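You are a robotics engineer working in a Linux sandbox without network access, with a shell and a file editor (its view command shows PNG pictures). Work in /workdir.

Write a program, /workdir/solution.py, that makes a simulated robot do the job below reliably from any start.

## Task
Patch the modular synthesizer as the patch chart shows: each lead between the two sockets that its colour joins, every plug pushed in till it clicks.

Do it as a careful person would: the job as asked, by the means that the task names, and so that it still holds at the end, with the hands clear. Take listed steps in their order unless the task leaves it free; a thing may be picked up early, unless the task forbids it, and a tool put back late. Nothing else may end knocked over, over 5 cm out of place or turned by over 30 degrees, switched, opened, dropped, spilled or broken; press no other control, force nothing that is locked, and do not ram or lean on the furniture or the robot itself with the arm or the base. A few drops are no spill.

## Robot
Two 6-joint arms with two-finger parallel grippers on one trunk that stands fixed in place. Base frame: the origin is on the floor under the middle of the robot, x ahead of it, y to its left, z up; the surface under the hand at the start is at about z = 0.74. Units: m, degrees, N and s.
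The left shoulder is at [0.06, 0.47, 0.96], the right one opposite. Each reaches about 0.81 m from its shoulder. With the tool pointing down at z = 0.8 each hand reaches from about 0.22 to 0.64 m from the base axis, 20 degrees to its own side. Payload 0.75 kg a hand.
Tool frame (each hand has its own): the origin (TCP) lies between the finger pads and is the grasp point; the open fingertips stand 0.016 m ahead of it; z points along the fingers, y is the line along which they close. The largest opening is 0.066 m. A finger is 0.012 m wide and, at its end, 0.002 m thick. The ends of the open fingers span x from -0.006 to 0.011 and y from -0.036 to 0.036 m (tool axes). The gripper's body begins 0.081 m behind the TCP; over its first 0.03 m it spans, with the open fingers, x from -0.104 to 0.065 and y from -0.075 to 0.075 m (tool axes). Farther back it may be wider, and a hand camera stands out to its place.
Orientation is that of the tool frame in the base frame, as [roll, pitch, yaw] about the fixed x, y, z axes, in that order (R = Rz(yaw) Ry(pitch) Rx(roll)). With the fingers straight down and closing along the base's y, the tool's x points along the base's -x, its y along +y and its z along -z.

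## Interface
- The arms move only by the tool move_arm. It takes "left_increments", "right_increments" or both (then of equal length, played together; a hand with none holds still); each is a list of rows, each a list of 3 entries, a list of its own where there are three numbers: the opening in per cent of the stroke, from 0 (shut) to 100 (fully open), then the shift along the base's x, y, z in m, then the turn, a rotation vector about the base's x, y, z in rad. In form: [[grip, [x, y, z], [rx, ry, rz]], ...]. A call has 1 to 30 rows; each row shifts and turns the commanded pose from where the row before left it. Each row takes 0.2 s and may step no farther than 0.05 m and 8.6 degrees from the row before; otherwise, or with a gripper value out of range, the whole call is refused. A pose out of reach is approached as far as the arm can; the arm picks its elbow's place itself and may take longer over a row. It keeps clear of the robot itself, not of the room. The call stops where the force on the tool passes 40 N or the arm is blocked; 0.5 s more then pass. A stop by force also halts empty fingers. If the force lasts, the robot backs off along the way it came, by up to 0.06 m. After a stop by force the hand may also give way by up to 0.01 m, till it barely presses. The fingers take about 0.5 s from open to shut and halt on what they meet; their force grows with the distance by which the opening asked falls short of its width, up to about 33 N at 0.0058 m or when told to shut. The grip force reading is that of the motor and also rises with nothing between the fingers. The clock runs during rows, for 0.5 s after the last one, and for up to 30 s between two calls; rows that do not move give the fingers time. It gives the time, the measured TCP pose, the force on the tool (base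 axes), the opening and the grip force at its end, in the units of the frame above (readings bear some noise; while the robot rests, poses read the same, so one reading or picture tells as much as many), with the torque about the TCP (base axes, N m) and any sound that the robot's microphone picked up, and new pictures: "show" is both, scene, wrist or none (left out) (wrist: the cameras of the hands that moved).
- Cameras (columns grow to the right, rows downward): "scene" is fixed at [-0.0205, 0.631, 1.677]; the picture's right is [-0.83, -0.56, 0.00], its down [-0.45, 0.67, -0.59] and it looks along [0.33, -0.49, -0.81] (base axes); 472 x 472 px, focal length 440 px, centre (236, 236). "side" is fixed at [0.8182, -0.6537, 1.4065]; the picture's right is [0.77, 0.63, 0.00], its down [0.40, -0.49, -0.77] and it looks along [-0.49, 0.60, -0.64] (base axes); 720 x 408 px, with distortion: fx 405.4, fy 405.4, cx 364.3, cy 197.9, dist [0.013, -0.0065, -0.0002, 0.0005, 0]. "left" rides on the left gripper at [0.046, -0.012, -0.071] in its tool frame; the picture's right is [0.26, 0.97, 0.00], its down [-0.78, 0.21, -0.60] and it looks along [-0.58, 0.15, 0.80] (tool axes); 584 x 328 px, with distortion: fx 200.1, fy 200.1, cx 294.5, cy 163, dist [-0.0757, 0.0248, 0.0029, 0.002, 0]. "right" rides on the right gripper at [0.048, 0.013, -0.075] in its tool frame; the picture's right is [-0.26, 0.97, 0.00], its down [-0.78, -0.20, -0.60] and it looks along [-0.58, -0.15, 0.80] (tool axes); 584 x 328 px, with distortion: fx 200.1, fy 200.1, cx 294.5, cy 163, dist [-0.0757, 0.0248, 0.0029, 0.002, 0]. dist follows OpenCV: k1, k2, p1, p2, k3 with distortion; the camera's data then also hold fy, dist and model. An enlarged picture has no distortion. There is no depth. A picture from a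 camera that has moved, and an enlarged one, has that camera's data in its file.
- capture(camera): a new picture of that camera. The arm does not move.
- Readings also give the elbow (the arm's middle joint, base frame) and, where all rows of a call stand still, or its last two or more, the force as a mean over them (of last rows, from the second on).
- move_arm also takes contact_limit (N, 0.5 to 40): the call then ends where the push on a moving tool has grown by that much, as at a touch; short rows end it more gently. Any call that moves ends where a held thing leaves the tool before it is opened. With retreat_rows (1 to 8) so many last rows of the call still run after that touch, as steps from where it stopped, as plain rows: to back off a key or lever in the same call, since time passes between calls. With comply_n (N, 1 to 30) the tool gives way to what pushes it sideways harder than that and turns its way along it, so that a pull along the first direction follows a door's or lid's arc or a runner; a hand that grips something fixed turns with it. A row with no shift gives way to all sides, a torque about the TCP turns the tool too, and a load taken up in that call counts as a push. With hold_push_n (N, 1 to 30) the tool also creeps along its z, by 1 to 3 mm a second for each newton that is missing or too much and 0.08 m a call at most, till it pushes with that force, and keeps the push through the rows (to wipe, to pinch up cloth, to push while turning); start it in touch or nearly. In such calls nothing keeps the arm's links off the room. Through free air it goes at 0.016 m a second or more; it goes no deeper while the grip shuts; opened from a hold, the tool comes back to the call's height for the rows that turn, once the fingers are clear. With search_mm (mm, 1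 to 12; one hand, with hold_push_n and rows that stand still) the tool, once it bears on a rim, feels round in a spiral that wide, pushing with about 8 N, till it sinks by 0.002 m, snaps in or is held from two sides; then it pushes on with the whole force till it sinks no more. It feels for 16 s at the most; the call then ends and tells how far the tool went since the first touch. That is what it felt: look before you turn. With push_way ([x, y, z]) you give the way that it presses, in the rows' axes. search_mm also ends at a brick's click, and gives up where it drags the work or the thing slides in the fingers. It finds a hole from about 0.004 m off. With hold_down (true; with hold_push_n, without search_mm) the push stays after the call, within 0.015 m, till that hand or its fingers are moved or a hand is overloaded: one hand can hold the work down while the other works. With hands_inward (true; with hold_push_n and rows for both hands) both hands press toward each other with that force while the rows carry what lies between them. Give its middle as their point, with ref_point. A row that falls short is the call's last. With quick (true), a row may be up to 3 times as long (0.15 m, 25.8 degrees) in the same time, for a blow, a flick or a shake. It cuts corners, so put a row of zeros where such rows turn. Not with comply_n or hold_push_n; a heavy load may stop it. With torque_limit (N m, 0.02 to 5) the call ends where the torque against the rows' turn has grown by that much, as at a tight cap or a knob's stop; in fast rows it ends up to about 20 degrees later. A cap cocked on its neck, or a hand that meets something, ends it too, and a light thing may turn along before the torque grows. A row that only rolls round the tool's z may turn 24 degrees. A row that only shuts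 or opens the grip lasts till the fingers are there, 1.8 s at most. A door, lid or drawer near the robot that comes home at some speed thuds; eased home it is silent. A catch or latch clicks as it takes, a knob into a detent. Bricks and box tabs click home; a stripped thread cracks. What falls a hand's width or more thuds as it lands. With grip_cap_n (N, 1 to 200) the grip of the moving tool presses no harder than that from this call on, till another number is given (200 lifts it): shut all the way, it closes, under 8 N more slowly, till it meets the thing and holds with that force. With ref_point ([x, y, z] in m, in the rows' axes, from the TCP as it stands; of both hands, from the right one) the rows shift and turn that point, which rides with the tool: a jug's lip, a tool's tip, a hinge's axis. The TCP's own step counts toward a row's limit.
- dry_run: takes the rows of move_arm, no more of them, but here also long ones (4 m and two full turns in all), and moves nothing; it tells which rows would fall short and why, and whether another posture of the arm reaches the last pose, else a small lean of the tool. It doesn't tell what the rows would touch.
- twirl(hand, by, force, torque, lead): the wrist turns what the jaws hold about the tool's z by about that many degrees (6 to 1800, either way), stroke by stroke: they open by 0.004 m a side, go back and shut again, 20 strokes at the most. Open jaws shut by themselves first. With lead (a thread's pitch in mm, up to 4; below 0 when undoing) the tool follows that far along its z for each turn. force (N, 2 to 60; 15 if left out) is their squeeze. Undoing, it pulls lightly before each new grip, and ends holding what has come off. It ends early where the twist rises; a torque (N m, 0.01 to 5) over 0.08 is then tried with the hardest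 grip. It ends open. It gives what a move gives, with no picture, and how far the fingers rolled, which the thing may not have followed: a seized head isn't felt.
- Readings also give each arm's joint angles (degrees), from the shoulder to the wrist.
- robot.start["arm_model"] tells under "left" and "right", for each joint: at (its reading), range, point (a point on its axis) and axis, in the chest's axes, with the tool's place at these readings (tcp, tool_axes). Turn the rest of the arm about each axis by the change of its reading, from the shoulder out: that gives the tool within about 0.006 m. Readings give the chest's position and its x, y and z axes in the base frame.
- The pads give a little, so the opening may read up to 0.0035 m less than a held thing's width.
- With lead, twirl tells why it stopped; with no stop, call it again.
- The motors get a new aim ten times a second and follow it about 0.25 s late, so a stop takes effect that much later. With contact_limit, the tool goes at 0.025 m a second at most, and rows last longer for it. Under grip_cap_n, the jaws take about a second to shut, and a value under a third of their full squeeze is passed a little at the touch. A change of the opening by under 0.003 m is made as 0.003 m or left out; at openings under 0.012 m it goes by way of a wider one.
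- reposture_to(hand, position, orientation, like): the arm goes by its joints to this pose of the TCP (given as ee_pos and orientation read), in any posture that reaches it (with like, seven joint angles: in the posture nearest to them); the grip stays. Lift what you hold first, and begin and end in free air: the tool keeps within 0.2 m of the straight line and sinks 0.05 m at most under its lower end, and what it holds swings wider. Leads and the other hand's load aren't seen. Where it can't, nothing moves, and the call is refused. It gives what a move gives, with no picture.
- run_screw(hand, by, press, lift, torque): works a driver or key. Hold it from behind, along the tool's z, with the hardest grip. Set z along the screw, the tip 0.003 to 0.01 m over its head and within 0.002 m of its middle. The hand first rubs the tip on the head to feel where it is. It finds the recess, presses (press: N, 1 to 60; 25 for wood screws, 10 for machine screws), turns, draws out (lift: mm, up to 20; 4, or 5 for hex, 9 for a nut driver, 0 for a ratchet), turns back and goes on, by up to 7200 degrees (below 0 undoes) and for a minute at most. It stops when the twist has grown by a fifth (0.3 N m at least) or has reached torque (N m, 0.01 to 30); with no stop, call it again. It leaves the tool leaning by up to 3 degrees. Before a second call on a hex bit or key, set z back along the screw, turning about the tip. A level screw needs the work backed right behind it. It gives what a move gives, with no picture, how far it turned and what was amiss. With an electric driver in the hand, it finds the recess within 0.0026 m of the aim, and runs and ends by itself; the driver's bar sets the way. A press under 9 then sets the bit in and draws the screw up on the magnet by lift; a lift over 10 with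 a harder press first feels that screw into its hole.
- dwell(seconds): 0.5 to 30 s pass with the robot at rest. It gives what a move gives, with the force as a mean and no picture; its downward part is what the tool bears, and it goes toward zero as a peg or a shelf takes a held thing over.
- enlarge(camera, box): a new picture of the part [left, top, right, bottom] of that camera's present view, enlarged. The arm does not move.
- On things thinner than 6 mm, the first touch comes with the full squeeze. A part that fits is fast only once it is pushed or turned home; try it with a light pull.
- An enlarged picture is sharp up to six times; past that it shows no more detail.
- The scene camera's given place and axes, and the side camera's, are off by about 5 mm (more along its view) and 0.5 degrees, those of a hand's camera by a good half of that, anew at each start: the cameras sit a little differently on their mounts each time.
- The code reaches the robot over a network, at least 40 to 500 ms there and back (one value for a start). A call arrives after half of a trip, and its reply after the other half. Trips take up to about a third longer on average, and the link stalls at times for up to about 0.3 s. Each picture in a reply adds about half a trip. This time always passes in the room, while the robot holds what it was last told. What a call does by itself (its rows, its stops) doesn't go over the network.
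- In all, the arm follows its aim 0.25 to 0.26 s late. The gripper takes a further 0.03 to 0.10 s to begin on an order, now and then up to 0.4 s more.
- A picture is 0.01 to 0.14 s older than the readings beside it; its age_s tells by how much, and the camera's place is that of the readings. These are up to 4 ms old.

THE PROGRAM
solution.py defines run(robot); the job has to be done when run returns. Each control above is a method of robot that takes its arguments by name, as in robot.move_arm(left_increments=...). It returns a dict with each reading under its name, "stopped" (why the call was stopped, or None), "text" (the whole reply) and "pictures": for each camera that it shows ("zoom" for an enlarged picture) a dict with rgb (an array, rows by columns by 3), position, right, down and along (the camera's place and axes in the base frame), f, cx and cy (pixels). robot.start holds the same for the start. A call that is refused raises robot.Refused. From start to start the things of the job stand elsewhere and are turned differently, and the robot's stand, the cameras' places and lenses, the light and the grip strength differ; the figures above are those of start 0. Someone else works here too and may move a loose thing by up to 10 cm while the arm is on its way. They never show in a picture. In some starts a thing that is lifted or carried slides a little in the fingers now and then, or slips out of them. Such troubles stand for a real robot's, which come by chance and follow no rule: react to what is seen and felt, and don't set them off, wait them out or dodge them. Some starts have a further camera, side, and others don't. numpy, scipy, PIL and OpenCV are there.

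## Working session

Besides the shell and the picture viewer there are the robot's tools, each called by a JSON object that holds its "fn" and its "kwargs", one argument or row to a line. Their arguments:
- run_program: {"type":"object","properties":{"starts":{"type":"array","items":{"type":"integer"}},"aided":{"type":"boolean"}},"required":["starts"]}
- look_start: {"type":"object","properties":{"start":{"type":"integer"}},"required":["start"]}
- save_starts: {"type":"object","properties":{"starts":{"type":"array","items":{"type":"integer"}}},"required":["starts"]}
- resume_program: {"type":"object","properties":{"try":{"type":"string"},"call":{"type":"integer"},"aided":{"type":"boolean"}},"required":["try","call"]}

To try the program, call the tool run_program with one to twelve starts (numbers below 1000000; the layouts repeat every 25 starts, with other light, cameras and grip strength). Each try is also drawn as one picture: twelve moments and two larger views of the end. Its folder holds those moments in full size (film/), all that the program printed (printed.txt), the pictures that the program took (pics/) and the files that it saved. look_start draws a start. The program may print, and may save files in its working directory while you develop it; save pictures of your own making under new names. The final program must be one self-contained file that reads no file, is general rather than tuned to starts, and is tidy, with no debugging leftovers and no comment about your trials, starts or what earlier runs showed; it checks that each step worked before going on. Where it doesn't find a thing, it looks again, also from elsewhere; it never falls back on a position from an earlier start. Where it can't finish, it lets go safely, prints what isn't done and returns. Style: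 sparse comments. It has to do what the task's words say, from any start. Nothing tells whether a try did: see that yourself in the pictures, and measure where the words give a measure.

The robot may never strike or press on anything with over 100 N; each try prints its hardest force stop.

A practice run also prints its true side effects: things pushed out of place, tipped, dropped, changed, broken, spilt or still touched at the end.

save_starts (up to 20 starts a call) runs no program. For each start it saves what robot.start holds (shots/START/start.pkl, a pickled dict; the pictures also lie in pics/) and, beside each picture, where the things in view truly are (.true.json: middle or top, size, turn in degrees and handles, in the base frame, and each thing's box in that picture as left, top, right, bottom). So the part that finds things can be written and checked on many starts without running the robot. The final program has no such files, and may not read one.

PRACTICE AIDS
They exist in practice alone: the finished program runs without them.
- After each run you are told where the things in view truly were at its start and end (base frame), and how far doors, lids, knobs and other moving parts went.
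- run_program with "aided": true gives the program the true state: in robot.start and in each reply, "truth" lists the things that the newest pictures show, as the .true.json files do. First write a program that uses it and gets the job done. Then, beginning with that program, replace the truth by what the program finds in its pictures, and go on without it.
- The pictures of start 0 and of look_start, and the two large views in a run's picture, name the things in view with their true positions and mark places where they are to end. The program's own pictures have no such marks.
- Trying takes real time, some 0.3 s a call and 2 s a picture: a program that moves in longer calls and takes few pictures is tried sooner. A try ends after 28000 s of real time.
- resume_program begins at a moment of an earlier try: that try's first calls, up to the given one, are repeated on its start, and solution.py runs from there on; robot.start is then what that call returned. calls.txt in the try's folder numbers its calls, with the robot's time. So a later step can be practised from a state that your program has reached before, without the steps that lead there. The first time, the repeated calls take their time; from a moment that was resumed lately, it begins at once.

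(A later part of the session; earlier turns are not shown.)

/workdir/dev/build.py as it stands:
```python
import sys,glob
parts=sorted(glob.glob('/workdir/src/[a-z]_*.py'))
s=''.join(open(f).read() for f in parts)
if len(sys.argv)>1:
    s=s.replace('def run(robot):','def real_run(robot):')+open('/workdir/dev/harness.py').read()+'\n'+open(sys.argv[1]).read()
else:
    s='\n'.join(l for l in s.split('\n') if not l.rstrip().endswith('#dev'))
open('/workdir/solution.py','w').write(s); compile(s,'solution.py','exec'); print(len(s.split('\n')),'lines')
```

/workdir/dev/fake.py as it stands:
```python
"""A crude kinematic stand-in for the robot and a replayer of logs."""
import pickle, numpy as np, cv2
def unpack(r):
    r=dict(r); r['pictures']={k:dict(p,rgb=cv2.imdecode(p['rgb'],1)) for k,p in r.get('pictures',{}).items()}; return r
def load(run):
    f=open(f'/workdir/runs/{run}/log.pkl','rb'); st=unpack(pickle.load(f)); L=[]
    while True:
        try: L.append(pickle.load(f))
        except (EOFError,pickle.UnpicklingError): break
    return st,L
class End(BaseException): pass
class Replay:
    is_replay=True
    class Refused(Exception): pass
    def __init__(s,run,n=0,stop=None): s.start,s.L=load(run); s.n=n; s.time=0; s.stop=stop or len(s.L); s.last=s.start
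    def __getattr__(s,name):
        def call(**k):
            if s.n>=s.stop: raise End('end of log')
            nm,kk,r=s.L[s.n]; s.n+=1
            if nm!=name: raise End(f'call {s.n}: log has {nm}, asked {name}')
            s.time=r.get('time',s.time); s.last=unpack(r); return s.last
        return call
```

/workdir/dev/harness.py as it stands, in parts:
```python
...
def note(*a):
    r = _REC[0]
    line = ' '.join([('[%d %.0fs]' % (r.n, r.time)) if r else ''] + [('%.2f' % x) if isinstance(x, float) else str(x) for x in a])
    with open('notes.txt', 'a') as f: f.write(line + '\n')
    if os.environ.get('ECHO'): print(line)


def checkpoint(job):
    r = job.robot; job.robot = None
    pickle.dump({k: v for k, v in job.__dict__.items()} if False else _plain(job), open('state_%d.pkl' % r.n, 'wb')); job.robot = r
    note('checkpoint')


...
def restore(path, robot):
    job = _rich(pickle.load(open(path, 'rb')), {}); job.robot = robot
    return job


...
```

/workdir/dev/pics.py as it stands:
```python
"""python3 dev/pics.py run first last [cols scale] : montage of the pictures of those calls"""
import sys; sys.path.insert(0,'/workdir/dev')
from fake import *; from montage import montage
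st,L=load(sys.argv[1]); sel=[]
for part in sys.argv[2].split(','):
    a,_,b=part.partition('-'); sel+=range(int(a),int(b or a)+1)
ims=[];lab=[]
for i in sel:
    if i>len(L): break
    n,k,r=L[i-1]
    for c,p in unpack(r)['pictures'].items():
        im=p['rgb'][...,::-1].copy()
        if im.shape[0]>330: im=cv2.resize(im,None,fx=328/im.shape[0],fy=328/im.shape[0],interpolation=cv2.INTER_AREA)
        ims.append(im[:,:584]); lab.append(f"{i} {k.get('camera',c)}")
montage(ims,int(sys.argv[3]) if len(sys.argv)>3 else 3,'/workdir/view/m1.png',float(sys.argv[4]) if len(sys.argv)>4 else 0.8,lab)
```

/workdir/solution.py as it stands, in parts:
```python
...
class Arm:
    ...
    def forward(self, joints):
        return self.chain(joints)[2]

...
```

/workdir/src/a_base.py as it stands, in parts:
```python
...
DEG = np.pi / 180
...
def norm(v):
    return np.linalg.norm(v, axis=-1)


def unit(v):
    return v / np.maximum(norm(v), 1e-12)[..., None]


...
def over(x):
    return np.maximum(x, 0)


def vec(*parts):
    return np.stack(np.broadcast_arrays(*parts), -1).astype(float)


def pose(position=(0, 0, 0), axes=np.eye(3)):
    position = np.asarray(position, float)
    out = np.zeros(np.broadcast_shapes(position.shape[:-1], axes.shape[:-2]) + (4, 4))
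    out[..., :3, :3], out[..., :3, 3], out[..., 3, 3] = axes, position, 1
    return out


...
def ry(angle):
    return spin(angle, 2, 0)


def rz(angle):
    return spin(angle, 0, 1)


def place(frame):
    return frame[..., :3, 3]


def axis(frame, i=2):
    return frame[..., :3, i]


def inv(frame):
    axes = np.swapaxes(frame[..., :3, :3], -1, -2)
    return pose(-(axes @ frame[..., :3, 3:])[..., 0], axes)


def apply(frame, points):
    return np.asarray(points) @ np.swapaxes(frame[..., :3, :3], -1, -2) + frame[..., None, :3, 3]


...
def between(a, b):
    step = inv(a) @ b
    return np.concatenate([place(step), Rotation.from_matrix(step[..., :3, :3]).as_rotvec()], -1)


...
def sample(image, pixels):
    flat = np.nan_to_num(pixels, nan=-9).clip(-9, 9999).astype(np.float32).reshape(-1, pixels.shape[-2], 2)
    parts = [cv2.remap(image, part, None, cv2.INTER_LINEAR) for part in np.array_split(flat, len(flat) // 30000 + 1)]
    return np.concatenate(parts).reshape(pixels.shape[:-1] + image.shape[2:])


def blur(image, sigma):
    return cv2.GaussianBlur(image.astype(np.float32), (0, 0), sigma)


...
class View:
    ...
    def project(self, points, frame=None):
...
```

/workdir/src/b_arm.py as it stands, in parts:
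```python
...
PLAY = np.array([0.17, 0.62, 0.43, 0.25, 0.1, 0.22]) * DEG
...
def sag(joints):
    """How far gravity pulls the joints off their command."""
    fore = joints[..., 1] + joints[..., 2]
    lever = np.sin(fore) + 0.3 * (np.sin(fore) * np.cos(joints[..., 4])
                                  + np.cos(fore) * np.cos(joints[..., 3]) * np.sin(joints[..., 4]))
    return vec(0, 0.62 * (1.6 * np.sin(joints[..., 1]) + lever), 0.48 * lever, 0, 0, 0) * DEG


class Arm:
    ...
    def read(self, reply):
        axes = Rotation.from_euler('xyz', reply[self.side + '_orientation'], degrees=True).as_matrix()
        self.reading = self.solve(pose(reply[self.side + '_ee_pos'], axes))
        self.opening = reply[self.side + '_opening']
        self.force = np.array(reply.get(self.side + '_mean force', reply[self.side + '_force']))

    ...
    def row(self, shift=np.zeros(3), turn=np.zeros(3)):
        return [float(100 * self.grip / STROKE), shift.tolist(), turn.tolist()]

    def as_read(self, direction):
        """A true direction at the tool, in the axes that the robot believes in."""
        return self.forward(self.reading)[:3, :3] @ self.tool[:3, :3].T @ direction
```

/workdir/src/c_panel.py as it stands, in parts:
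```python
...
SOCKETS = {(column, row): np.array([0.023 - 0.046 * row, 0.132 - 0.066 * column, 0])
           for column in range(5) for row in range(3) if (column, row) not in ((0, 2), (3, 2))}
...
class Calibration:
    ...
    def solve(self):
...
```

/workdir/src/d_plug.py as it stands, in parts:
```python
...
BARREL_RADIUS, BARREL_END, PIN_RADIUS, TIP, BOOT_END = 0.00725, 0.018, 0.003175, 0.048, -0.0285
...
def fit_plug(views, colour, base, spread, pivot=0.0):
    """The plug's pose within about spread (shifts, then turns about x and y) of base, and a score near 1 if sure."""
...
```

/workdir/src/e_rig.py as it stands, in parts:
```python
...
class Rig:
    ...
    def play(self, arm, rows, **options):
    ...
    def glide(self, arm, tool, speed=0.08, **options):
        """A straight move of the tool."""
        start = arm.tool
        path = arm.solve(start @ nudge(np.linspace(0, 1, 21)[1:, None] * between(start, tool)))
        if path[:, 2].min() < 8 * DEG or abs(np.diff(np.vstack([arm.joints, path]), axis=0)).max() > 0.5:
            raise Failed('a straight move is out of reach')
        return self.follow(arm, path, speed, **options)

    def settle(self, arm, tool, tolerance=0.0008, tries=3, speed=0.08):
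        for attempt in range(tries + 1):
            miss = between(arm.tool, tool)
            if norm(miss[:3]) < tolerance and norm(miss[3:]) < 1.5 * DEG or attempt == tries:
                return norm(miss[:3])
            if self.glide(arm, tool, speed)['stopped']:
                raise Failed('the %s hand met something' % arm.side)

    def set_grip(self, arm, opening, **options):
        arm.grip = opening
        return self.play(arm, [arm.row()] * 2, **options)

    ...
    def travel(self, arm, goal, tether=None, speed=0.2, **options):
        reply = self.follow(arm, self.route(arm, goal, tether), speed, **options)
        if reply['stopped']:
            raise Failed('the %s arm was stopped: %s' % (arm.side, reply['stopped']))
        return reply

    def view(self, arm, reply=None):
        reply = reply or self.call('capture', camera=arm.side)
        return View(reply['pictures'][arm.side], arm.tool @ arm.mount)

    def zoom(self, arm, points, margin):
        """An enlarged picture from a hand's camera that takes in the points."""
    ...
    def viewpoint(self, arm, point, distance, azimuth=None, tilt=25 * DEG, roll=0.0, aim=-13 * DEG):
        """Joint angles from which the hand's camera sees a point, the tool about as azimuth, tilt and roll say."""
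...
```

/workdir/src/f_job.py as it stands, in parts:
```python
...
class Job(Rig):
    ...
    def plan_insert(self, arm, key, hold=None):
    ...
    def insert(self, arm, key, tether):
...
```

View /workdir/view/m1.png

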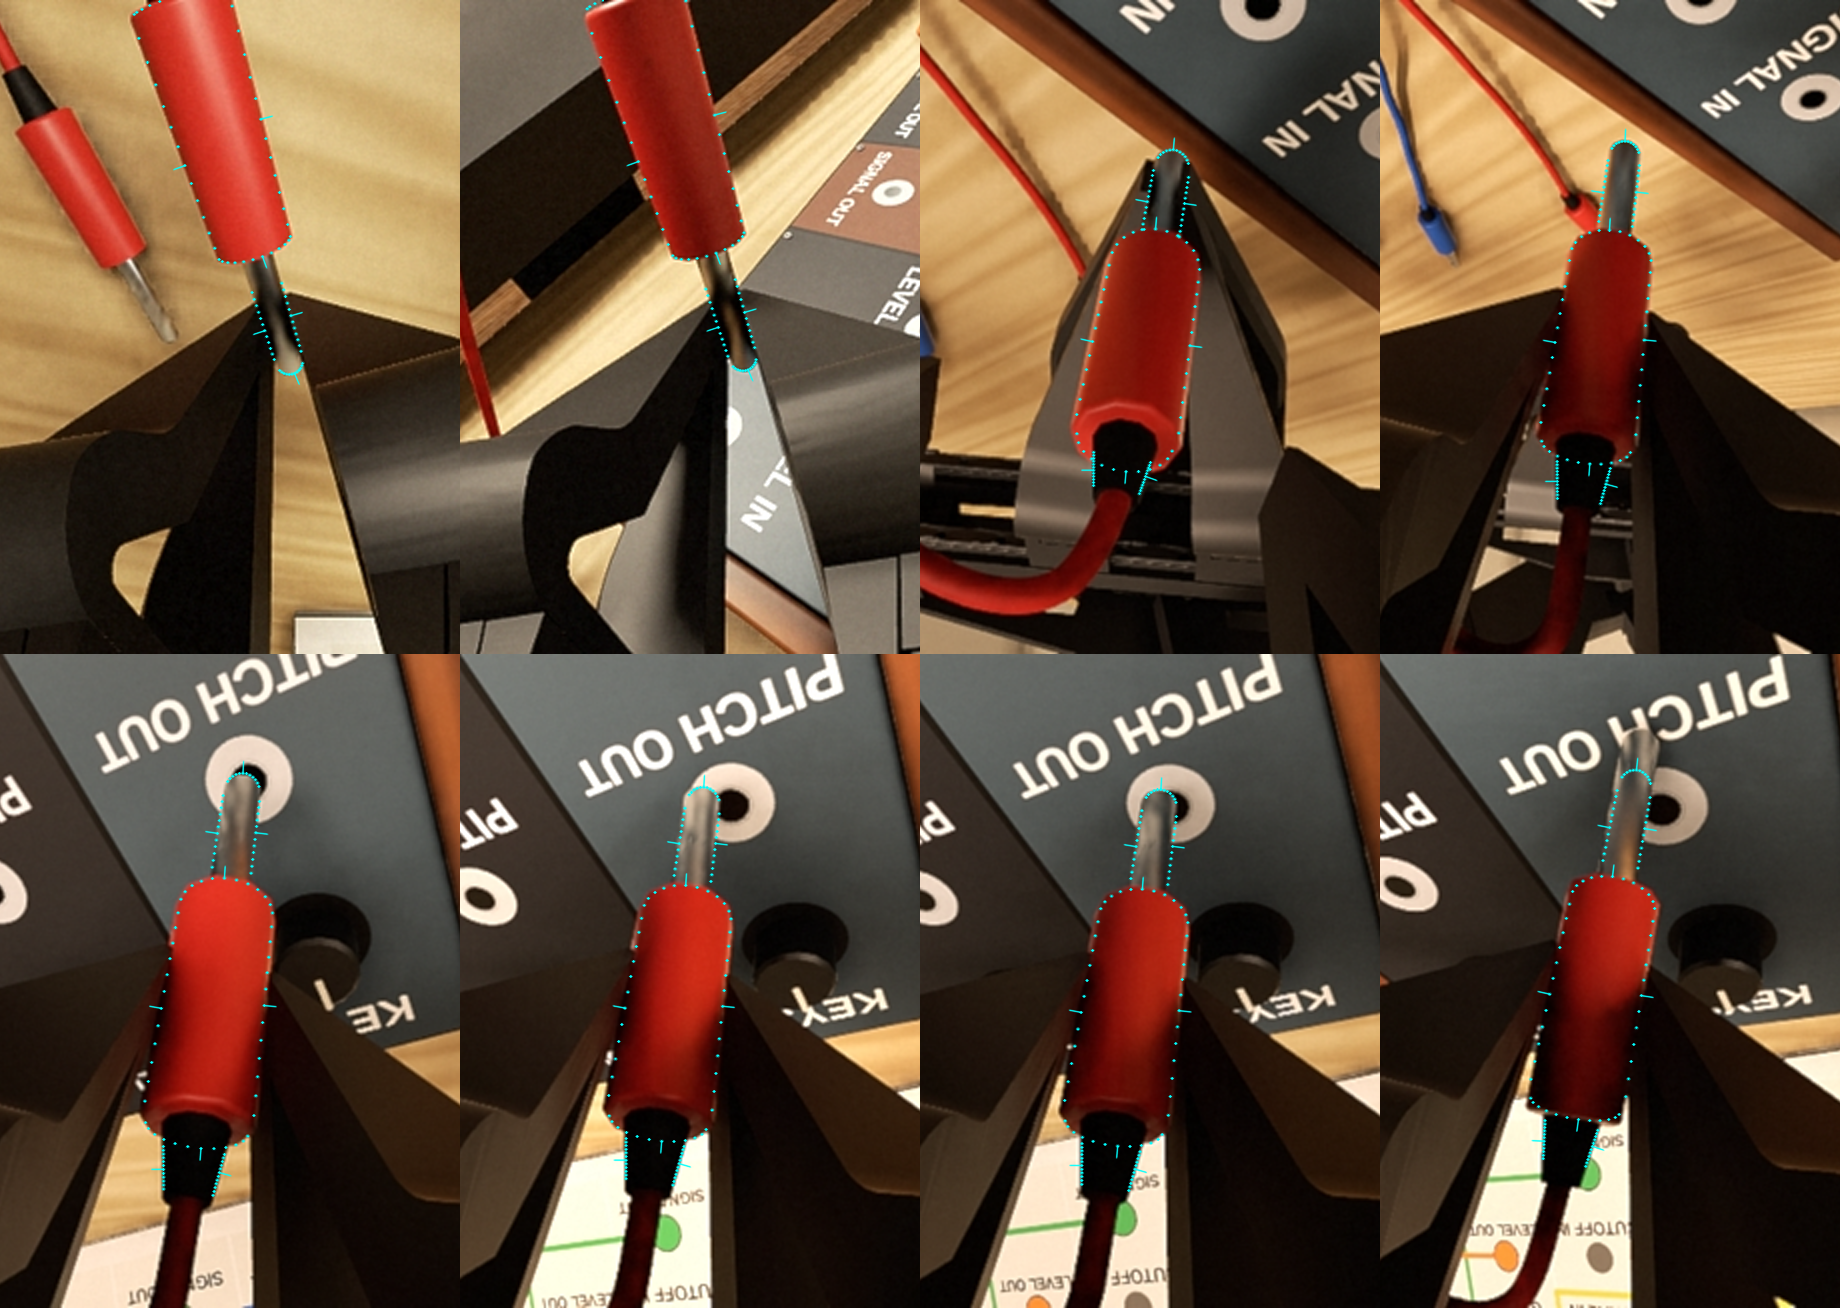

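```bash
cd /workdir && cat > dev/x6.py <<'EOF'
def centre_ring(view, ring, plug=None):
    white = blur(view.rgb.min(2), 0.7)
    turn = np.linspace(0, 2 * np.pi, 60, endpoint=False)
    way = vec(np.cos(turn), np.sin(turn), 0)
    radius = 0.0083
    for reach in (0.004, 0.002, 0.001):
        across = np.linspace(-reach, reach, 33)
        points = apply(ring, way[:, None] * (radius + across)[:, None])
        values = sample(white, view.project(points))
        fall = over(-np.gradient(values, axis=1))
        peak = fall.argmax(1)
        share = over(fall - 0.4 * fall.max(1, keepdims=True)) * (abs(across - across[peak, None]) < 0.0008) + 1e-9
        edge = share @ across / share.sum(1)
        weight = np.clip((values[:, :16].max(1) - values[:, 17:].min(1)) / 60, 0, 1)
        if plug is not None:
            ray = unit(points[:, 16] - place(view.pose))
            rod = apply(plug, np.outer(np.linspace(0.018, 0.046, 12), Z)) - place(view.pose)
            weight *= norm(np.cross(ray[:, None], rod)).min(1) > 0.0045
        fit = least_squares(lambda x: weight * (x[2] + way[:, :2] @ x[:2] - edge) / 0.0002, np.zeros(3), loss='cauchy', x_scale=0.001)
        ring, radius = ring @ pose(np.r_[fit.x[:2], 0]), radius + fit.x[2]
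    return ring, radius, (weight * (abs(fit.fun) < 1)).mean()

def truth(J, name):
    t = J.robot.last.get('truth')
    return [x for x in t if name in str(x.get('name', ''))] if t else None

def experiment(robot):
    J=restore('/workdir/runs/007_start11/state_55.pkl',robot); g,a=J.right,J.left
    anchor=pose([0.0033,0,0.010])@ry(26.1*DEG); a.hold=anchor
    key=(0,0)
    def insp(tag):
        ring=J.panel@pose(SOCKETS[key])
        v=J.zoom(a,np.vstack([apply(a.tool@a.hold,np.outer([BOOT_END,TIP],Z)),place(ring)]),0.014)
        p,s=fit_plug([v],'red',a.tool@anchor,[0.002,0.0015,0.006,0.04,0.2],0.008)
        h=inv(a.tool)@p
        r,rad,q=centre_ring(v,ring,p)
        note(tag,'hold',place(h)*1000,float(np.arctan2(h[0,2],h[2,2])/DEG),float(h[1,2]/DEG),s,'ring',place(inv(ring)@r)*1000,rad*1000,q,'tip',(inv(r)@p@[0,0,TIP,1])[:3]*1000,'axis',axis(inv(r)@p)[:2]/DEG)
        return h,r
    tool,_,_=J.plan_insert(a,key,a.hold)
    J.travel(a,a.solve(pose(0.044*Z)@tool),speed=0.15)
    tr=truth(J,'red'); note(str(tr)[:600])
    pt=place(J.panel@pose(SOCKETS[key]))
    J.travel(g,J.viewpoint(g,pt+0.02*Z,0.2,azimuth=100*DEG,tilt=50*DEG))
    def side():
        J.zoom(g,[pt,pt+0.05*Z],0.02)
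    def aim(r,height,off=np.zeros(3)):
        seat=r@pose(BARREL_END*Z+off)@ry(np.pi)
        tools=seat@rz(np.linspace(-np.pi,np.pi,721))@inv(a.hold)
        return pose((0.030+height)*Z)@tools[norm(between(a.tool,tools)[:,3:]).argmin()]
    for height in (0.006,0.004):
        a.hold,r=insp('above'); J.settle(a,aim(r,height),0.0005,2,0.04)
    a.hold,r=insp('ready'); side(); checkpoint(J)
    def state(tag):
        note(tag,'tip by joints',(inv(r)@a.tool@a.hold@[0,0,TIP,1])[:3]*1000,a.force)
    rep=J.glide(a,aim(r,-0.006),0.02); state('down6'); insp('down6'); side()
    for f in (6,15,30):
        rep=J.play(a,[a.row()]*8,hold_push_n=f,push_way=a.as_read(-Z).tolist()); state('push%d'%f); side()
        note([k for k in rep if k not in robot.start], str(truth(J,'red synthesizer plug'))[:500])
    insp('end')
    a.lead=-sag(a.joints); J.set_grip(a,0.03); a.hold=None
    J.glide(a,a.tool@pose(-0.05*Z)); side()
EOF
python3 dev/build.py dev/x6.py
```

```text
1191 lines
```

{"fn": "resume_program", "kwargs": {
  "try": "007_start11",
  "call": 55,
  "aided": true
}}

```text
start 11: the program ran to its end; ended at 164 s after 23 calls; force stops 0; side effects: none; picture: runs/008_start11/film.png
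truly, at the start (base frame, m): red synthesizer lead middle [0.395, -0.345, 0.743]; red synthesizer plug middle [0.508, -0.253, 0.747], turned 118.0 degrees; red synthesizer plug middle [0.534, -0.288, 0.747], turned 123.0 degrees; yellow synthesizer lead middle [0.268, 0.423, 0.743]; yellow synthesizer plug middle [0.401, 0.358, 0.747], turned 55.0 degrees; yellow synthesizer plug middle [0.376, 0.321, 0.747], turned 55.0 degrees; blue synthesizer lead middle [0.359, -0.357, 0.745]; blue synthesizer plug middle [0.505, -0.388, 0.748], turned 70.0 degrees; blue synthesizer plug middle [0.484, -0.437, 0.747], turned 68.0 degrees; green synthesizer lead middle [0.419, 0.493, 0.743]; green synthesizer plug middle [0.558, 0.44, 0.747], turned 61.0 degrees; green synthesizer plug middle [0.537, 0.402, 0.747], turned 61.0 degrees; orange synthesizer lead middle [0.34, 0.28, 0.743]; orange synthesizer plug middle [0.488, 0.29, 0.747], turned 85.0 degrees; orange synthesizer plug middle [0.485, 0.246, 0.747], turned 85.0 degrees; modular synthesizer middle [0.449, 0.014, 0.771], turned -85.0 degrees
truly, at the end (base frame, m): red synthesizer lead middle [0.452, -0.046, 0.833]; red synthesizer plug middle [0.459, 0.147, 0.818], turned 98.0 degrees; red synthesizer plug middle [0.525, -0.259, 0.749], turned 54.0 degrees; yellow synthesizer lead middle [0.268, 0.423, 0.743]; yellow synthesizer plug middle [0.401, 0.358, 0.747], turned 55.0 degrees; yellow synthesizer plug middle [0.376, 0.321, 0.747], turned 55.0 degrees; blue synthesizer lead middle [0.462, -0.26, 0.754]; blue synthesizer plug middle [0.509, -0.392, 0.748], turned 2.0 degrees; blue synthesizer plug middle [0.453, -0.414, 0.748], turned 13.0 degrees; green synthesizer lead middle [0.419, 0.493, 0.743];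 green synthesizer plug middle [0.558, 0.44, 0.747], turned 61.0 degrees; green synthesizer plug middle [0.537, 0.402, 0.747], turned 61.0 degrees; orange synthesizer lead middle [0.34, 0.28, 0.743]; orange synthesizer plug middle [0.488, 0.29, 0.747], turned 85.0 degrees; orange synthesizer plug middle [0.485, 0.246, 0.747], turned 85.0 degrees; modular keys knob middle [0.5, 0.152, 0.807], turned to 0.0 degrees (shut -135.0, open 135.0)
truly, parts that move: modular keys knob turns from -135 (shut) to 135 (open) degrees: -0 at the start, -0 to -0 on the way, 0 at the end; modular oscillator knob turns from -135 (shut) to 135 (open) degrees: -0 at the start, -0 to -0 on the way, -0 at the end; modular envelope knob turns from -135 (shut) to 135 (open) degrees: -0 at the start, -0 to -0 on the way, -0 at the end; modular amplifier knob turns from -135 (shut) to 135 (open) degrees: -0 at the start, -0 to -0 on the way, -0 at the end
```

```bash
cd /workdir && cut -c1-420 runs/008_start11/notes.txt; python3 dev/pics.py 008_start11 1-23 4 0.75
```

```text
[0 0s] insert plan (0, 0) [21.52 30.01] 0.05 [-43.2   40.58  87.44  22.93  30.33 -44.23]
[1 138s] [{'name': 'red synthesizer lead', 'centre': [0.462, -0.042, 0.847], 'corners': [[0.458, 0.149, 0.901], [0.493, -0.233, 0.757], [0.493, -0.233, 0.757], [0.459, 0.149, 0.887]], 'top_z': 0.908}, {'name': 'red synthesizer plug', 'centre': [0.459, 0.148, 0.851], 'size': [0.015, 0.015, 0.076], 'yaw': 97.0, 'tilt': 1, 'foot_top_z': [0.812, 0.889]}, {'name': 'red synthesizer plug', 'centre': [0.515, -0.261, 0.75], '
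[3 144s] above hold [3.74 0.49 9.21] 25.89 -0.45 0.96 ring [0.11 0.4  0.  ] 8.63 0.8333333 tip [ 0.35  0.29 11.47] axis [-0.05 -0.46]
[6 147s] above hold [3.65 0.51 9.21] 26.47 -0.40 0.99 ring [-0.19  0.8   0.  ] 8.61 0.8 tip [0.57 1.53 4.58] axis [-0.64  0.35]
[9 150s] ready hold [3.37 0.48 9.5 ] 26.82 -0.63 0.98 ring [-0.29  0.51  0.  ] 8.60 0.78333336 tip [-1.74 -2.08  3.49] axis [-0.68 -0.2 ]
[10 150s] checkpoint
[11 152s] down6 tip by joints [ 0.71 -0.39 -4.32] [ 0.6 -0.3  2.4]
[12 152s] down6 hold [3.76 0.45 9.19] 25.05 -0.22 0.94 ring [0.09 0.24 0.  ] 8.63 0.81666666 tip [ 1.37 -0.2  -4.19] axis [ 1.98 -0.47]
[14 155s] push6 tip by joints [  1.17  -0.53 -14.1 ] [-0.39  0.83  6.22]
[15 155s] ['left_mean force', 'right_mean force', "left joints allow a turn about the tool's z of"] [{'name': 'red synthesizer plug', 'centre': [0.458, 0.148, 0.825], 'size': [0.015, 0.015, 0.076], 'yaw': 98.0, 'tilt': 1, 'foot_top_z': [0.787, 0.863]}, {'name': 'red synthesizer plug', 'centre': [0.515, -0.261, 0.75], 'size': [0.015, 0.015, 0.076], 'yaw': 63.0, 'tilt': 78, 'foot_top_z': [0.733, 0.767]}]
[16 158s] push15 tip by joints [  2.93  -1.49 -20.25] [-3.31  3.68 13.9 ]
[17 158s] ['left_mean force', 'right_mean force', "left joints allow a turn about the tool's z of"] [{'name': 'red synthesizer plug', 'centre': [0.459, 0.147, 0.82], 'size': [0.015, 0.015, 0.076], 'yaw': 98.0, 'tilt': 1, 'foot_top_z': [0.782, 0.858]}, {'name': 'red synthesizer plug', 'centre': [0.515, -0.261, 0.75], 'size': [0.015, 0.015, 0.076], 'yaw': 63.0, 'tilt': 78, 'foot_top_z': [0.733, 0.767]}]
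[18 160s] push30 tip by joints [  7.7   -3.66 -29.07] [-9.34  9.74 25.21]
[19 160s] ['left_mean force', 'right_mean force', "left joints allow a turn about the tool's z of"] [{'name': 'red synthesizer plug', 'centre': [0.459, 0.147, 0.818], 'size': [0.015, 0.015, 0.076], 'yaw': 98.0, 'tilt': 1, 'foot_top_z': [0.78, 0.857]}, {'name': 'red synthesizer plug', 'centre': [0.515, -0.261, 0.75], 'size': [0.015, 0.015, 0.076], 'yaw': 63.0, 'tilt': 78, 'foot_top_z': [0.733, 0.767]}]
[20 160s] end hold [1.64 0.56 3.71] 33.18 1.50 0.93 ring [-0.58  0.73  0.  ] 8.49 0.6065004 tip [  2.51   0.3  -23.08] axis [-3.33  2.68]
```

View /workdir/view/m1.png

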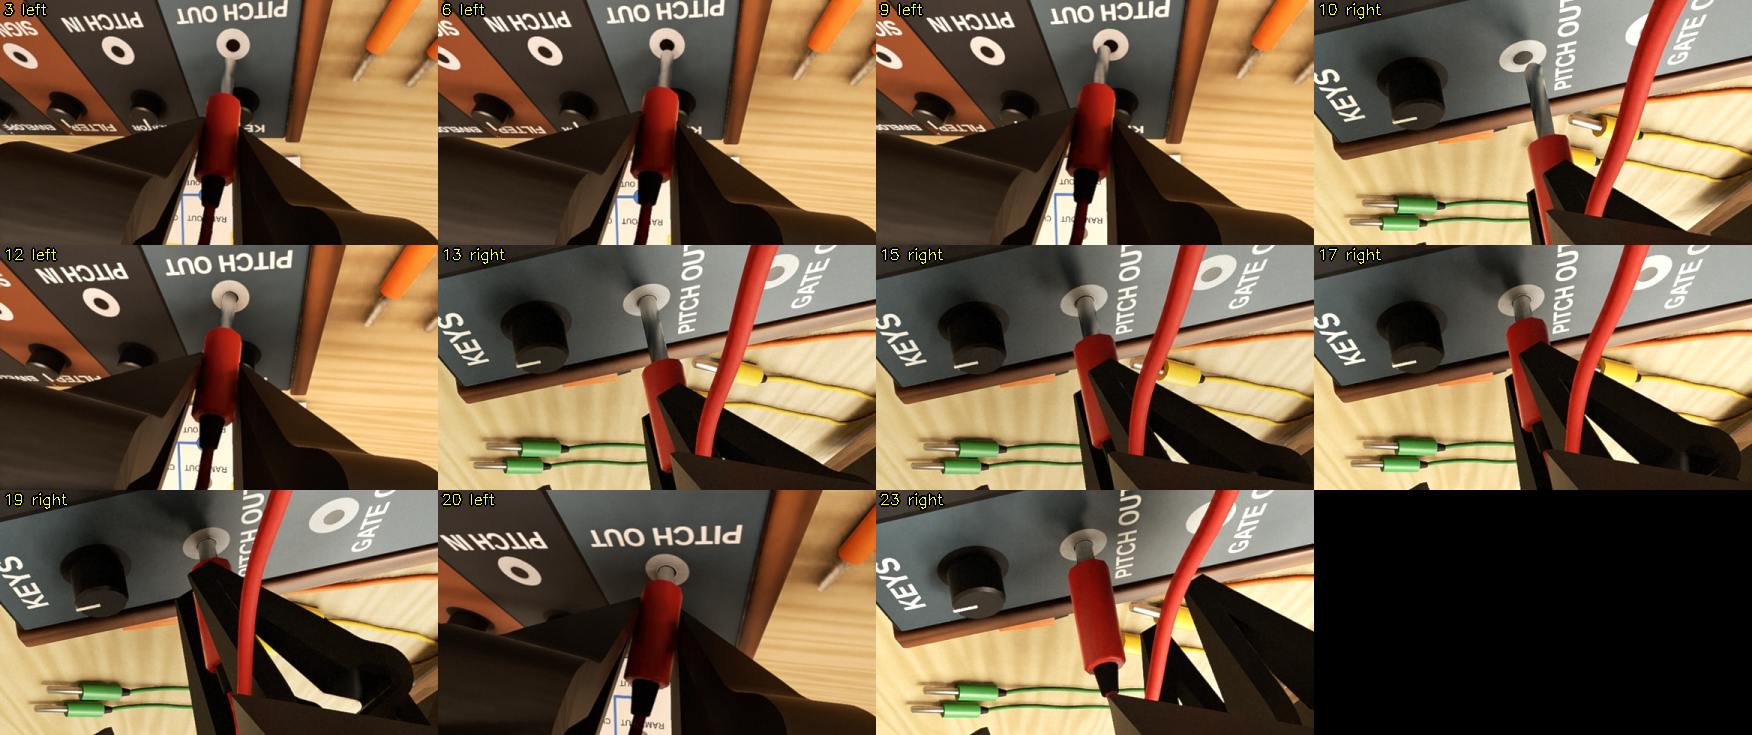

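```bash
cd /workdir && python3 - <<'EOF'
import sys; sys.path.insert(0,'dev')
from fake import *
st,L=load('008_start11')
for i in (11,14,16,18,21):
    n,k,r=L[i-1]
    print(i,n,[l[:300] for l in r['text'].split('\n') if not l.startswith(('right_','chest'))])
import json
print(open('shots/11/pics/000_scene.true.json').read()[:200] if False else '')
for t in L[22][2]['truth']: print(t)
EOF
ls shots/11 shots/11/pics
```

```text
11 move_arm ['time: 152.3', 'left_ee_pos: [0.46, 0.1618, 0.852]', 'left_orientation: [-175.9, 23.7, 172.2]', 'left_force: [0.6, -0.3, 2.4]', 'left_torque: [0.1, 0.09, -0.01]', 'left_opening: 0.0137', 'left_grip_force: 32.7', 'left_joint angles: [41.3, 25.4, 0.0, 99.3, -16.7, 34.1, 44.7]', 'left_elbow: [0.1969, 0.3502, 1.2049]', "left joints allow a turn about the tool's z of: [220.0, -130.0]"]
14 move_arm ['time: 155.2', 'left_ee_pos: [0.4606, 0.1625, 0.8423]', 'left_orientation: [-175.9, 24.1, 172.5]', 'left_force: [-1.5, 1.7, 7.3]', 'left_mean force: [-0.39, 0.83, 6.22]', 'left_torque: [0.15, 0.18, 0.0]', 'left_opening: 0.0137', 'left_grip_force: 32.6', 'left_joint angles: [41.3, 26.4, 0.0, 99.9, -18.1, 32.4, 46.3]', 'left_elbow: [0.2, 0.347, 1.2017]', "left joints allow a turn about the tool's z of: [220.0, -130.0]"]
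16 move_arm ['time: 157.6', 'left_ee_pos: [0.4624, 0.1626, 0.8362]', 'left_orientation: [-175.7, 24.7, 172.7]', 'left_force: [-4.8, 4.6, 18.2]', 'left_mean force: [-3.31, 3.68, 13.9]', 'left_torque: [0.26, 0.19, 0.0]', 'left_opening: 0.0137', 'left_grip_force: 33.0', 'left_joint angles: [41.2, 27.2, 0.0, 100.3, -19.4, 30.9, 47.7]', 'left_elbow: [0.203, 0.3449, 1.2002]', "left joints allow a turn about the tool's z of: [220.0, -120.0]"]
18 move_arm ['time: 160.0', 'left_ee_pos: [0.4671, 0.1625, 0.8274]', 'left_orientation: [-175.3, 25.9, 173.2]', 'left_force: [-10.0, 10.5, 28.0]', 'left_mean force: [-9.34, 9.74, 25.21]', 'left_torque: [0.34, 0.25, -0.05]', 'left_opening: 0.0137', 'left_grip_force: 32.5', 'left_joint angles: [41.0, 28.4, 0.0, 100.7, -21.9, 28.3, 50.4]', 'left_elbow: [0.207, 0.3421, 1.1961]', "left joints allow a turn about the tool's z of: [220.0, -120.0]"]
21 move_arm ['time: 161.8', 'left_ee_pos: [0.4647, 0.1622, 0.8156]', 'left_orientation: [-175.6, 25.2, 172.8]', 'left_force: [-2.3, 4.2, 17.2]', 'left_mean force: [-4.94, 5.86, 19.37]', 'left_torque: [0.28, 0.14, -0.02]', 'left_opening: 0.03', 'left_grip_force: 1.3', 'left_joint angles: [41.2, 29.7, 0.0, 100.8, -21.9, 27.6, 50.4]', 'left_elbow: [0.211, 0.3382, 1.1911]', "left joints allow a turn about the tool's z of: [220.0, -120.0]"]

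{'name': 'red synthesizer lead', 'centre': [0.452, -0.046, 0.833], 'corners': [[0.457, 0.146, 0.869], [0.502, -0.231, 0.754], [0.502, -0.231, 0.754], [0.46, 0.147, 0.854]], 'top_z': 0.876}
{'name': 'red synthesizer plug', 'centre': [0.459, 0.147, 0.818], 'size': [0.015, 0.015, 0.076], 'yaw': 98.0, 'tilt': 1, 'foot_top_z': [0.78, 0.857]}
{'name': 'red synthesizer plug', 'centre': [0.525, -0.259, 0.749], 'size': [0.015, 0.015, 0.076], 'yaw': 54.0, 'tilt': 81, 'foot_top_z': [0.732, 0.765]}
{'name': 'yellow synthesizer lead', 'centre': [0.268, 0.423, 0.743], 'corners': [[0.181, 0.462, 0.742], [0.346, 0.342, 0.747], [0.371, 0.378, 0.747], [0.2, 0.492, 0.742]], 'top_z': 0.747}
{'name': 'yellow synthesizer plug', 'centre': [0.401, 0.358, 0.747], 'size': [0.015, 0.015, 0.076], 'yaw': 55.0, 'tilt': 90, 'foot_top_z': [0.74, 0.755]}
{'name': 'yellow synthesizer plug', 'centre': [0.376, 0.321, 0.747], 'size': [0.015, 0.015, 0.076], 'yaw': 55.0, 'tilt': 90, 'foot_top_z': [0.74, 0.755]}
{'name': 'blue synthesizer lead', 'centre': [0.462, -0.26, 0.754], 'corners': [[0.427, -0.174, 0.771], [0.445, -0.379, 0.747], [0.508, -0.357, 0.747], [0.465, -0.174, 0.781]], 'top_z': 0.782}
{'name': 'blue synthesizer plug', 'centre': [0.509, -0.392, 0.748], 'size': [0.015, 0.015, 0.076], 'yaw': 2.0, 'tilt': 90, 'foot_top_z': [0.738, 0.757]}
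{'name': 'blue synthesizer plug', 'centre': [0.453, -0.414, 0.748], 'size': [0.015, 0.015, 0.076], 'yaw': 13.0, 'tilt': 90, 'foot_top_z': [0.738, 0.757]}
{'name': 'green synthesizer lead', 'centre': [0.419, 0.493, 0.743], 'corners': [[0.329, 0.528, 0.742], [0.506, 0.419, 0.747], [0.527, 0.458, 0.747], [0.345, 0.553, 0.742]], 'top_z': 0.747}
{'name': 'green synthesizer plug', 'centre': [0.558, 0.44, 0.747], 'size': [0.015, 0.015, 0.076], 'yaw': 61.0, 'tilt': 90, 'foot_top_z': [0.74, 0.755]}
{'name': 'green synthesizer plug', 'centre': [0.537, 0.402, 0.747], 'size': [0.015, 0.015, 0.076], 'yaw': 61.0, 'tilt': 90, 'foot_top_z': [0.74, 0.755]}
{'name': 'orange synthesizer lead', 'centre': [0.34, 0.28, 0.743], 'corners': [[0.246, 0.271, 0.742], [0.449, 0.249, 0.747], [0.452, 0.293, 0.747], [0.247, 0.306, 0.742]], 'top_z': 0.747}
{'name': 'orange synthesizer plug', 'centre': [0.488, 0.29, 0.747], 'size': [0.015, 0.015, 0.076], 'yaw': 85.0, 'tilt': 90, 'foot_top_z': [0.74, 0.755]}
{'name': 'orange synthesizer plug', 'centre': [0.485, 0.246, 0.747], 'size': [0.015, 0.015, 0.076], 'yaw': 85.0, 'tilt': 90, 'foot_top_z': [0.74, 0.755]}
{'name': 'modular keys knob', 'centre': [0.5, 0.152, 0.807], 'handles': [[0.5, 0.152, 0.81]], 'moves': 'turns', 'axis': [0.0, 0.0, -1.0], 'pivot': [0.5, 0.152, 0.8], 'now': 0.0, 'shut_open': [-135.0, 135.0]}
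shots/11:
pics
start.pkl

shots/11/pics:
000_left.json
000_left.png
000_left.true.json
000_right.json
000_right.png
000_right.true.json
000_scene.json
000_scene.png
000_scene.true.json
000_side.json
000_side.png
000_side.true.json
```

```bash
cd /workdir && cat > dev/t6.py <<'EOF'
import sys,pickle; sys.path.insert(0,'/workdir/dev')
exec(open('/workdir/solution.py').read())
from fake import *
def jac(a,q):
    T=a.forward(q); J=[]
    for j in range(6):
        d=np.zeros(6); d[j]=1e-5; U=a.forward(q+d)
        J.append(np.r_[place(U)-place(T),Rotation.from_matrix(U[:3,:3]@T[:3,:3].T).as_rotvec()]/1e-5)
    return np.array(J).T
D=[]
for run in ('007_start11','007_start0','006_start4','006_start7'):
    st,L=load(run); arms=[Arm(st,s) for s in('left','right')]
    cmd={a.side:a.forward(a.reading-sag(a.reading)) for a in arms}
    for i,(n,k,r) in enumerate(L):
        if n!='move_arm': continue
        if k.get('hold_push_n') or r['stopped']: break
        for a in arms:
            a.read(r)
            rows=k.get(a.side+'_increments')
            if not rows: continue
            for g,s,t in rows:
                c=cmd[a.side]; cmd[a.side]=pose(place(c)+s,Rotation.from_rotvec(t).as_matrix()@c[:3,:3])
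            q=a.reading; e=a.solve(cmd[a.side])-q+sag(q)
            tau=-jac(a,q).T@np.r_[r[a.side+'_force'],r[a.side+'_torque']]
            D.append((run+a.side,e,tau))
names=sorted({d[0] for d in D})
for nm in names:
    E=np.array([d[1] for d in D if d[0]==nm]); T=np.array([d[2] for d in D if d[0]==nm])
    out=[]
    for j in range(6):
        p=np.polyfit(E[:,j],T[:,j],1); out.append('%.0f(%.2f)'%(p[0],np.corrcoef(E[:,j],T[:,j])[0,1]))
    print(nm,len(E),out,abs(T).max(0))
EOF
python3 dev/t6.py
```

```text
Traceback (most recent call last):
  File "/workdir/dev/t6.py", line 12, in <module>
    st,L=load(run); arms=[Arm(st,s) for s in('left','right')]
         ~~~~^^^^^
  File "/workdir/dev/fake.py", line 6, in load
    f=open(f'/workdir/runs/{run}/log.pkl','rb'); st=unpack(pickle.load(f)); L=[]
FileNotFoundError: [Errno 2] No such file or directory: '/workdir/runs/006_start4/log.pkl'
```

```bash
cd /workdir && sed -i "s/,'006_start4','006_start7'//" dev/t6.py && python3 dev/t6.py
```

```text
007_start0left 15 ['26(0.77)', '21(0.36)', '202(0.92)', '8(0.23)', '38(0.19)', '9(0.79)'] [0.39 1.61 2.26 0.24 1.41 0.13]
007_start0right 15 ['20(0.33)', '-7(-0.13)', '189(0.91)', '2(0.24)', '-3(-0.02)', '4(0.77)'] [0.93 1.8  2.5  0.21 1.66 0.1 ]
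007_start11left 26 ['30(0.52)', '10(0.17)', '146(0.83)', '-4(-0.15)', '-2(-0.01)', '5(0.68)'] [0.69 1.91 2.81 0.35 1.9  0.14]
007_start11right 24 ['-10(-0.09)', '23(0.28)', '199(0.72)', '10(0.29)', '24(0.10)', '6(0.63)'] [1.74 2.38 2.78 0.61 1.77 0.15]
```

```bash
cd /workdir && cat > dev/t7.py <<'EOF'
import sys,pickle; sys.path.insert(0,'/workdir/dev')
exec(open('/workdir/solution.py').read())
from fake import *
exec(open('/workdir/dev/t6.py').read().split('D=[]')[0].split('from fake import *')[1])
J=restore('/workdir/runs/007_start11/state_55.pkl',None); a=J.left
st,L=load('008_start11')
K=np.array([43,265,227,10,37,10.4])
a.read(L[10][2]); q0=a.reading.copy(); T0=a.forward(q0)
Jm=jac(a,q0); C=Jm@np.diag(1/K)@Jm.T
print(C[:3,:3]*1000, '\n',C[3:,:3]/DEG)
print('force for vertical 10mm',np.linalg.solve(C[:3,:3],[0,0,-0.01]))
for i in (14,16,18):
    r=L[i-1][2]; a.read(r); q=a.reading
    W=np.r_[r['left_force'],r['left_torque']]
    tau=jac(a,q).T@W
    best=min(((norm((q-a.solve(pose(-d*Z)@T0)-tau/K*s)*K**.5),d,s) for d in np.arange(0,0.08,0.001) for s in np.arange(0.2,3,0.05)))
    print(i,tau,best,(q-a.solve(pose(-best[1]*Z)@T0))/DEG,tau/K/DEG*best[2])
EOF
python3 dev/t7.py
```

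```text
[[ 3.57  2.71  0.95]
 [ 2.71  5.11 -0.56]
 [ 0.95 -0.56  1.6 ]] 
 [[ 0.12  0.47 -0.11]
 [-0.43 -0.01 -0.29]
 [ 0.1   0.37 -0.11]]
force for vertical 10mm [  7.16  -5.15 -12.27]
14 [ 0.22 -3.18 -1.27  0.18  0.17  0.04] (np.float64(0.09563008455341858), np.float64(0.013000000000000001), np.float64(0.44999999999999996)) [-0.02 -0.44  0.13  0.59  0.1  -0.71] [ 0.13 -0.31 -0.14  0.45  0.12  0.09]
16 [ 0.38 -8.06 -3.01  0.44  0.32  0.08] (np.float64(0.16201790506690922), np.float64(0.023), np.float64(0.39999999999999997)) [ 0.05 -0.87  0.19  1.09 -0.06 -1.16] [ 0.2  -0.7  -0.3   1.    0.2   0.18]
18 [  1.15 -11.92  -3.06   0.67   1.15   0.16] (np.float64(0.25137890164207183), np.float64(0.041), np.float64(0.5499999999999999)) [ 0.23 -1.77  0.05  2.08 -0.06 -2.06] [ 0.84 -1.42 -0.42  2.11  0.98  0.47]
```

```bash
cd /workdir && python3 - <<'EOF'
s=open('dev/x6.py').read()
head=s.split('def experiment')[0]
open('dev/h6.py','w').write(head)
open('dev/x7.py','w').write(head+'''
K=np.array([43,265,227,10,37,10.4])
def jac(a,q):
    T=a.forward(q); U=a.forward(q+1e-5*np.eye(6))
    return np.c_[place(U)-place(T),Rotation.from_matrix(U[:,:3,:3]@T[:3,:3].T).as_rotvec()].T/1e-5
def experiment(robot):
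    J=restore('/workdir/runs/008_start11/state_10.pkl',robot); g,a=J.right,J.left
    anchor=a.hold.copy(); key=(0,0); pt=place(J.panel@pose(SOCKETS[key]))
    def side(): J.zoom(g,[pt,pt+0.05*Z],0.02)
    r=J.panel@pose(SOCKETS[key]+[-0.0002,0.0005,0])
    seat=r@pose(BARREL_END*Z)@ry(np.pi)
    tools=seat@rz(np.linspace(-np.pi,np.pi,721))@inv(a.hold)
    home=tools[norm(between(a.tool,tools)[:,3:]).argmin()]
    J.glide(a,pose(0.022*Z)@home,0.02)
    cmd=a.reading+a.lead
    def plugz():
        return [(x['centre'],x['tilt']) for x in truth(J,'red synthesizer plug') if x['centre'][2]>0.79]
    for F in (3,5,8,11,14,17,20,23,26,29,32,20,8,0):
        depth=place(a.tool)[2]-place(home)[2]
        q=a.solve(pose((depth-0.002*(F>0))*Z)@home)
        tau=jac(a,q).T@np.r_[0,0,-F,0,0,0]
        new=q-a.offset-sag(q)+tau/K+PLAY*np.sign(tau)*[0,1,1,0,0,0]*0.8*(F>0)
        A,B=a.forward(cmd),a.forward(new); cmd=new
        sh=place(B)-place(A); tu=Rotation.from_matrix(B[:3,:3]@A[:3,:3].T).as_rotvec()
        rep=J.play(a,[a.row(sh/2,tu/2)]*2+[a.row()]*2)
        e=cmd-a.reading+sag(a.joints); tm=-jac(a,a.reading).T@np.r_[rep['left_force'],rep['left_torque']]
        side()
        note(F,'at',(place(a.tool)-place(home))*1000,between(home,a.tool)[3:]/DEG,a.force,'e',e/DEG,'tau',tm,plugz())
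        if rep['stopped']: break
''')
EOF
python3 dev/build.py dev/x7.py; sed -n 62,68p runs/008_start11/calls.txt
```

```text
1185 lines
62 148.7 s move_arm
63 149.8 s move_arm
64 149.9 s enlarge
65 150.3 s enlarge
66 152.3 s move_arm
67 152.4 s enlarge
68 152.9 s enlarge
```

{"fn": "resume_program", "kwargs": {
  "try": "008_start11",
  "call": 65,
  "aided": true
}}

```text
start 11: the program ran to its end; ended at 175 s after 29 calls; force stops 0; side effects: ms red lead a is still touched; ms red lead is still touched; picture: runs/009_start11/film.png
truly, at the start (base frame, m): red synthesizer lead middle [0.395, -0.345, 0.743]; red synthesizer plug middle [0.508, -0.253, 0.747], turned 118.0 degrees; red synthesizer plug middle [0.534, -0.288, 0.747], turned 123.0 degrees; yellow synthesizer lead middle [0.268, 0.423, 0.743]; yellow synthesizer plug middle [0.401, 0.358, 0.747], turned 55.0 degrees; yellow synthesizer plug middle [0.376, 0.321, 0.747], turned 55.0 degrees; blue synthesizer lead middle [0.359, -0.357, 0.745]; blue synthesizer plug middle [0.505, -0.388, 0.748], turned 70.0 degrees; blue synthesizer plug middle [0.484, -0.437, 0.747], turned 68.0 degrees; green synthesizer lead middle [0.419, 0.493, 0.743]; green synthesizer plug middle [0.558, 0.44, 0.747], turned 61.0 degrees; green synthesizer plug middle [0.537, 0.402, 0.747], turned 61.0 degrees; orange synthesizer lead middle [0.34, 0.28, 0.743]; orange synthesizer plug middle [0.488, 0.29, 0.747], turned 85.0 degrees; orange synthesizer plug middle [0.485, 0.246, 0.747], turned 85.0 degrees; modular synthesizer middle [0.449, 0.014, 0.771], turned -85.0 degrees
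truly, at the end (base frame, m): red synthesizer lead middle [0.445, -0.038, 0.842]; red synthesizer plug middle [0.459, 0.147, 0.821], turned 100.0 degrees; red synthesizer plug middle [0.515, -0.243, 0.753], turned 73.0 degrees; yellow synthesizer lead middle [0.268, 0.423, 0.743]; yellow synthesizer plug middle [0.401, 0.358, 0.747], turned 55.0 degrees; yellow synthesizer plug middle [0.376, 0.321, 0.747], turned 55.0 degrees; blue synthesizer lead middle [0.467, -0.262, 0.755]; blue synthesizer plug middle [0.509, -0.398, 0.748], turned 0.0 degrees; blue synthesizer plug middle [0.451, -0.415, 0.748], turned 10.0 degrees; green synthesizer lead middle [0.419, 0.493, 0.743]; green synthesizer plug middle [0.558, 0.44, 0.747], turned 61.0 degrees; green synthesizer plug middle [0.537, 0.402, 0.747], turned 61.0 degrees; orange synthesizer lead middle [0.34, 0.28, 0.743]; orange synthesizer plug middle [0.488, 0.29, 0.747], turned 85.0 degrees; orange synthesizer plug middle [0.485, 0.246, 0.747], turned 85.0 degrees; modular keys knob middle [0.5, 0.152, 0.807], turned to 0.0 degrees (shut -135.0, open 135.0)
truly, parts that move: modular amplifier knob turns from -135 (shut) to 135 (open) degrees: -0 at the start, -0 to -0 on the way, -0 at the end; modular keys knob turns from -135 (shut) to 135 (open) degrees: -0 at the start, -0 to -0 on the way, 0 at the end
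```

```bash
cd /workdir && cut -c1-330 runs/009_start11/notes.txt
```

```text
[3 154s] 3 at [ 0.88  0.33 22.39] [ 0.22 -0.09 -0.81] [ 2.23 -0.59  3.1 ] e [-0.18  0.74  0.49 -0.43  0.74  0.54] tau [-0.79  1.41  1.31 -0.38  0.47 -0.04] [([0.458, 0.148, 0.832], 1)]
[5 156s] 5 at [-0.    0.92 18.52] [ 0.22  0.04 -0.7 ] [ 3.11 -1.17  4.78] e [-0.19  0.99  0.44 -0.77  1.02  0.42] tau [-0.37  2.7   2.62 -0.37  0.95 -0.04] [([0.458, 0.148, 0.828], 2)]
[7 157s] 8 at [-0.12  0.94 16.56] [ 0.22  0.23 -0.98] [ 1.93  0.06 10.32] e [-0.21  1.5   0.89 -0.86  0.83  0.17] tau [-0.43  5.14  3.56 -0.51  0.81 -0.08] [([0.458, 0.148, 0.826], 2)]
[9 159s] 11 at [ 0.07  1.19 14.68] [ 0.42  0.22 -1.24] [ 4.56 -2.2  12.8 ] e [-0.34  1.89  1.03 -1.13  1.34  0.06] tau [-0.54  6.64  5.39 -0.73  1.42 -0.14] [([0.458, 0.148, 0.825], 3)]
[11 160s] 14 at [ 0.3   1.4  14.59] [ 0.37  0.25 -2.07] [ 4.49 -1.49 17.66] e [-0.36  2.4   1.39 -1.54  1.31  0.66] tau [-0.62  8.76  6.6  -0.82  1.58 -0.13] [([0.458, 0.148, 0.825], 2)]
[13 162s] 17 at [ 0.44  1.71 14.37] [ 0.55  0.6  -2.57] [ 3.67 -0.51 17.56] e [-0.55  2.7   1.8  -1.22  1.42  0.2 ] tau [-0.59  9.73  6.89 -0.91  1.83 -0.15] [([0.458, 0.148, 0.824], 2)]
[15 164s] 20 at [ 0.33  1.71 14.  ] [ 0.74  0.76 -2.87] [ 5.17 -1.86 21.43] e [-0.64  3.03  2.06 -1.27  1.73 -0.05] tau [-0.59 11.52  8.73 -1.01  2.35 -0.13] [([0.458, 0.148, 0.824], 2)]
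[17 165s] 23 at [ 0.35  1.75 13.99] [ 0.72  0.84 -3.16] [ 6.41 -1.65 24.3 ] e [-0.65  3.38  2.38 -1.72  1.87  0.09] tau [-1.34 12.64  9.71 -1.46  2.6  -0.34] [([0.458, 0.148, 0.824], 2)]
[19 167s] 26 at [ 0.36  1.94 13.73] [ 0.82  0.98 -3.64] [ 8.81 -4.28 25.48] e [-0.75  3.7   2.65 -1.91  2.14  0.16] tau [-0.61 14.29 11.98 -1.4   3.47 -0.3 ] [([0.458, 0.148, 0.824], 2)]
[21 168s] 29 at [ 0.26  2.12 13.38] [ 0.93  1.13 -4.13] [11.39 -5.97 27.49] e [-0.83  4.04  2.9  -2.09  2.41  0.22] tau [-1.17 15.54 13.67 -1.62  4.04 -0.28] [([0.458, 0.149, 0.824], 2)]
[23 170s] 32 at [-1.22  2.63 10.2 ] [ 1.08  1.75 -4.93] [12.39 -6.26 26.42] e [-0.93  4.16  3.07 -1.76  2.65  0.21] tau [-0.4  14.88 12.87 -1.29  4.15 -0.22] [([0.458, 0.149, 0.824], 2)]
[25 172s] 20 at [-1.86  1.88  8.47] [ 0.59  1.38 -2.99] [ 7.02 -4.64 20.42] e [-0.52  2.95  2.09 -0.68  1.17 -0.3 ] tau [-0.48 11.18  9.16 -0.92  2.58 -0.14] [([0.458, 0.148, 0.823], 2)]
[27 173s] 8 at [-1.95  1.12  6.26] [ 0.05  0.86 -1.23] [ 1.42 -0.8  11.72] e [-0.11  1.49  1.06 -0.12  0.06 -0.13] tau [-0.38  6.37  4.45 -0.42  0.97 -0.03] [([0.458, 0.148, 0.821], 1)]
[29 175s] 0 at [-1.92  0.25  5.99] [-0.04  0.25 -0.06] [-1.52  0.9  -0.44] e [ 0.12  0.13 -0.21  0.16 -0.18  0.05] tau [ 0.26 -0.78 -1.33  0.28 -0.5   0.02] [([0.459, 0.147, 0.821], 1)]
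```

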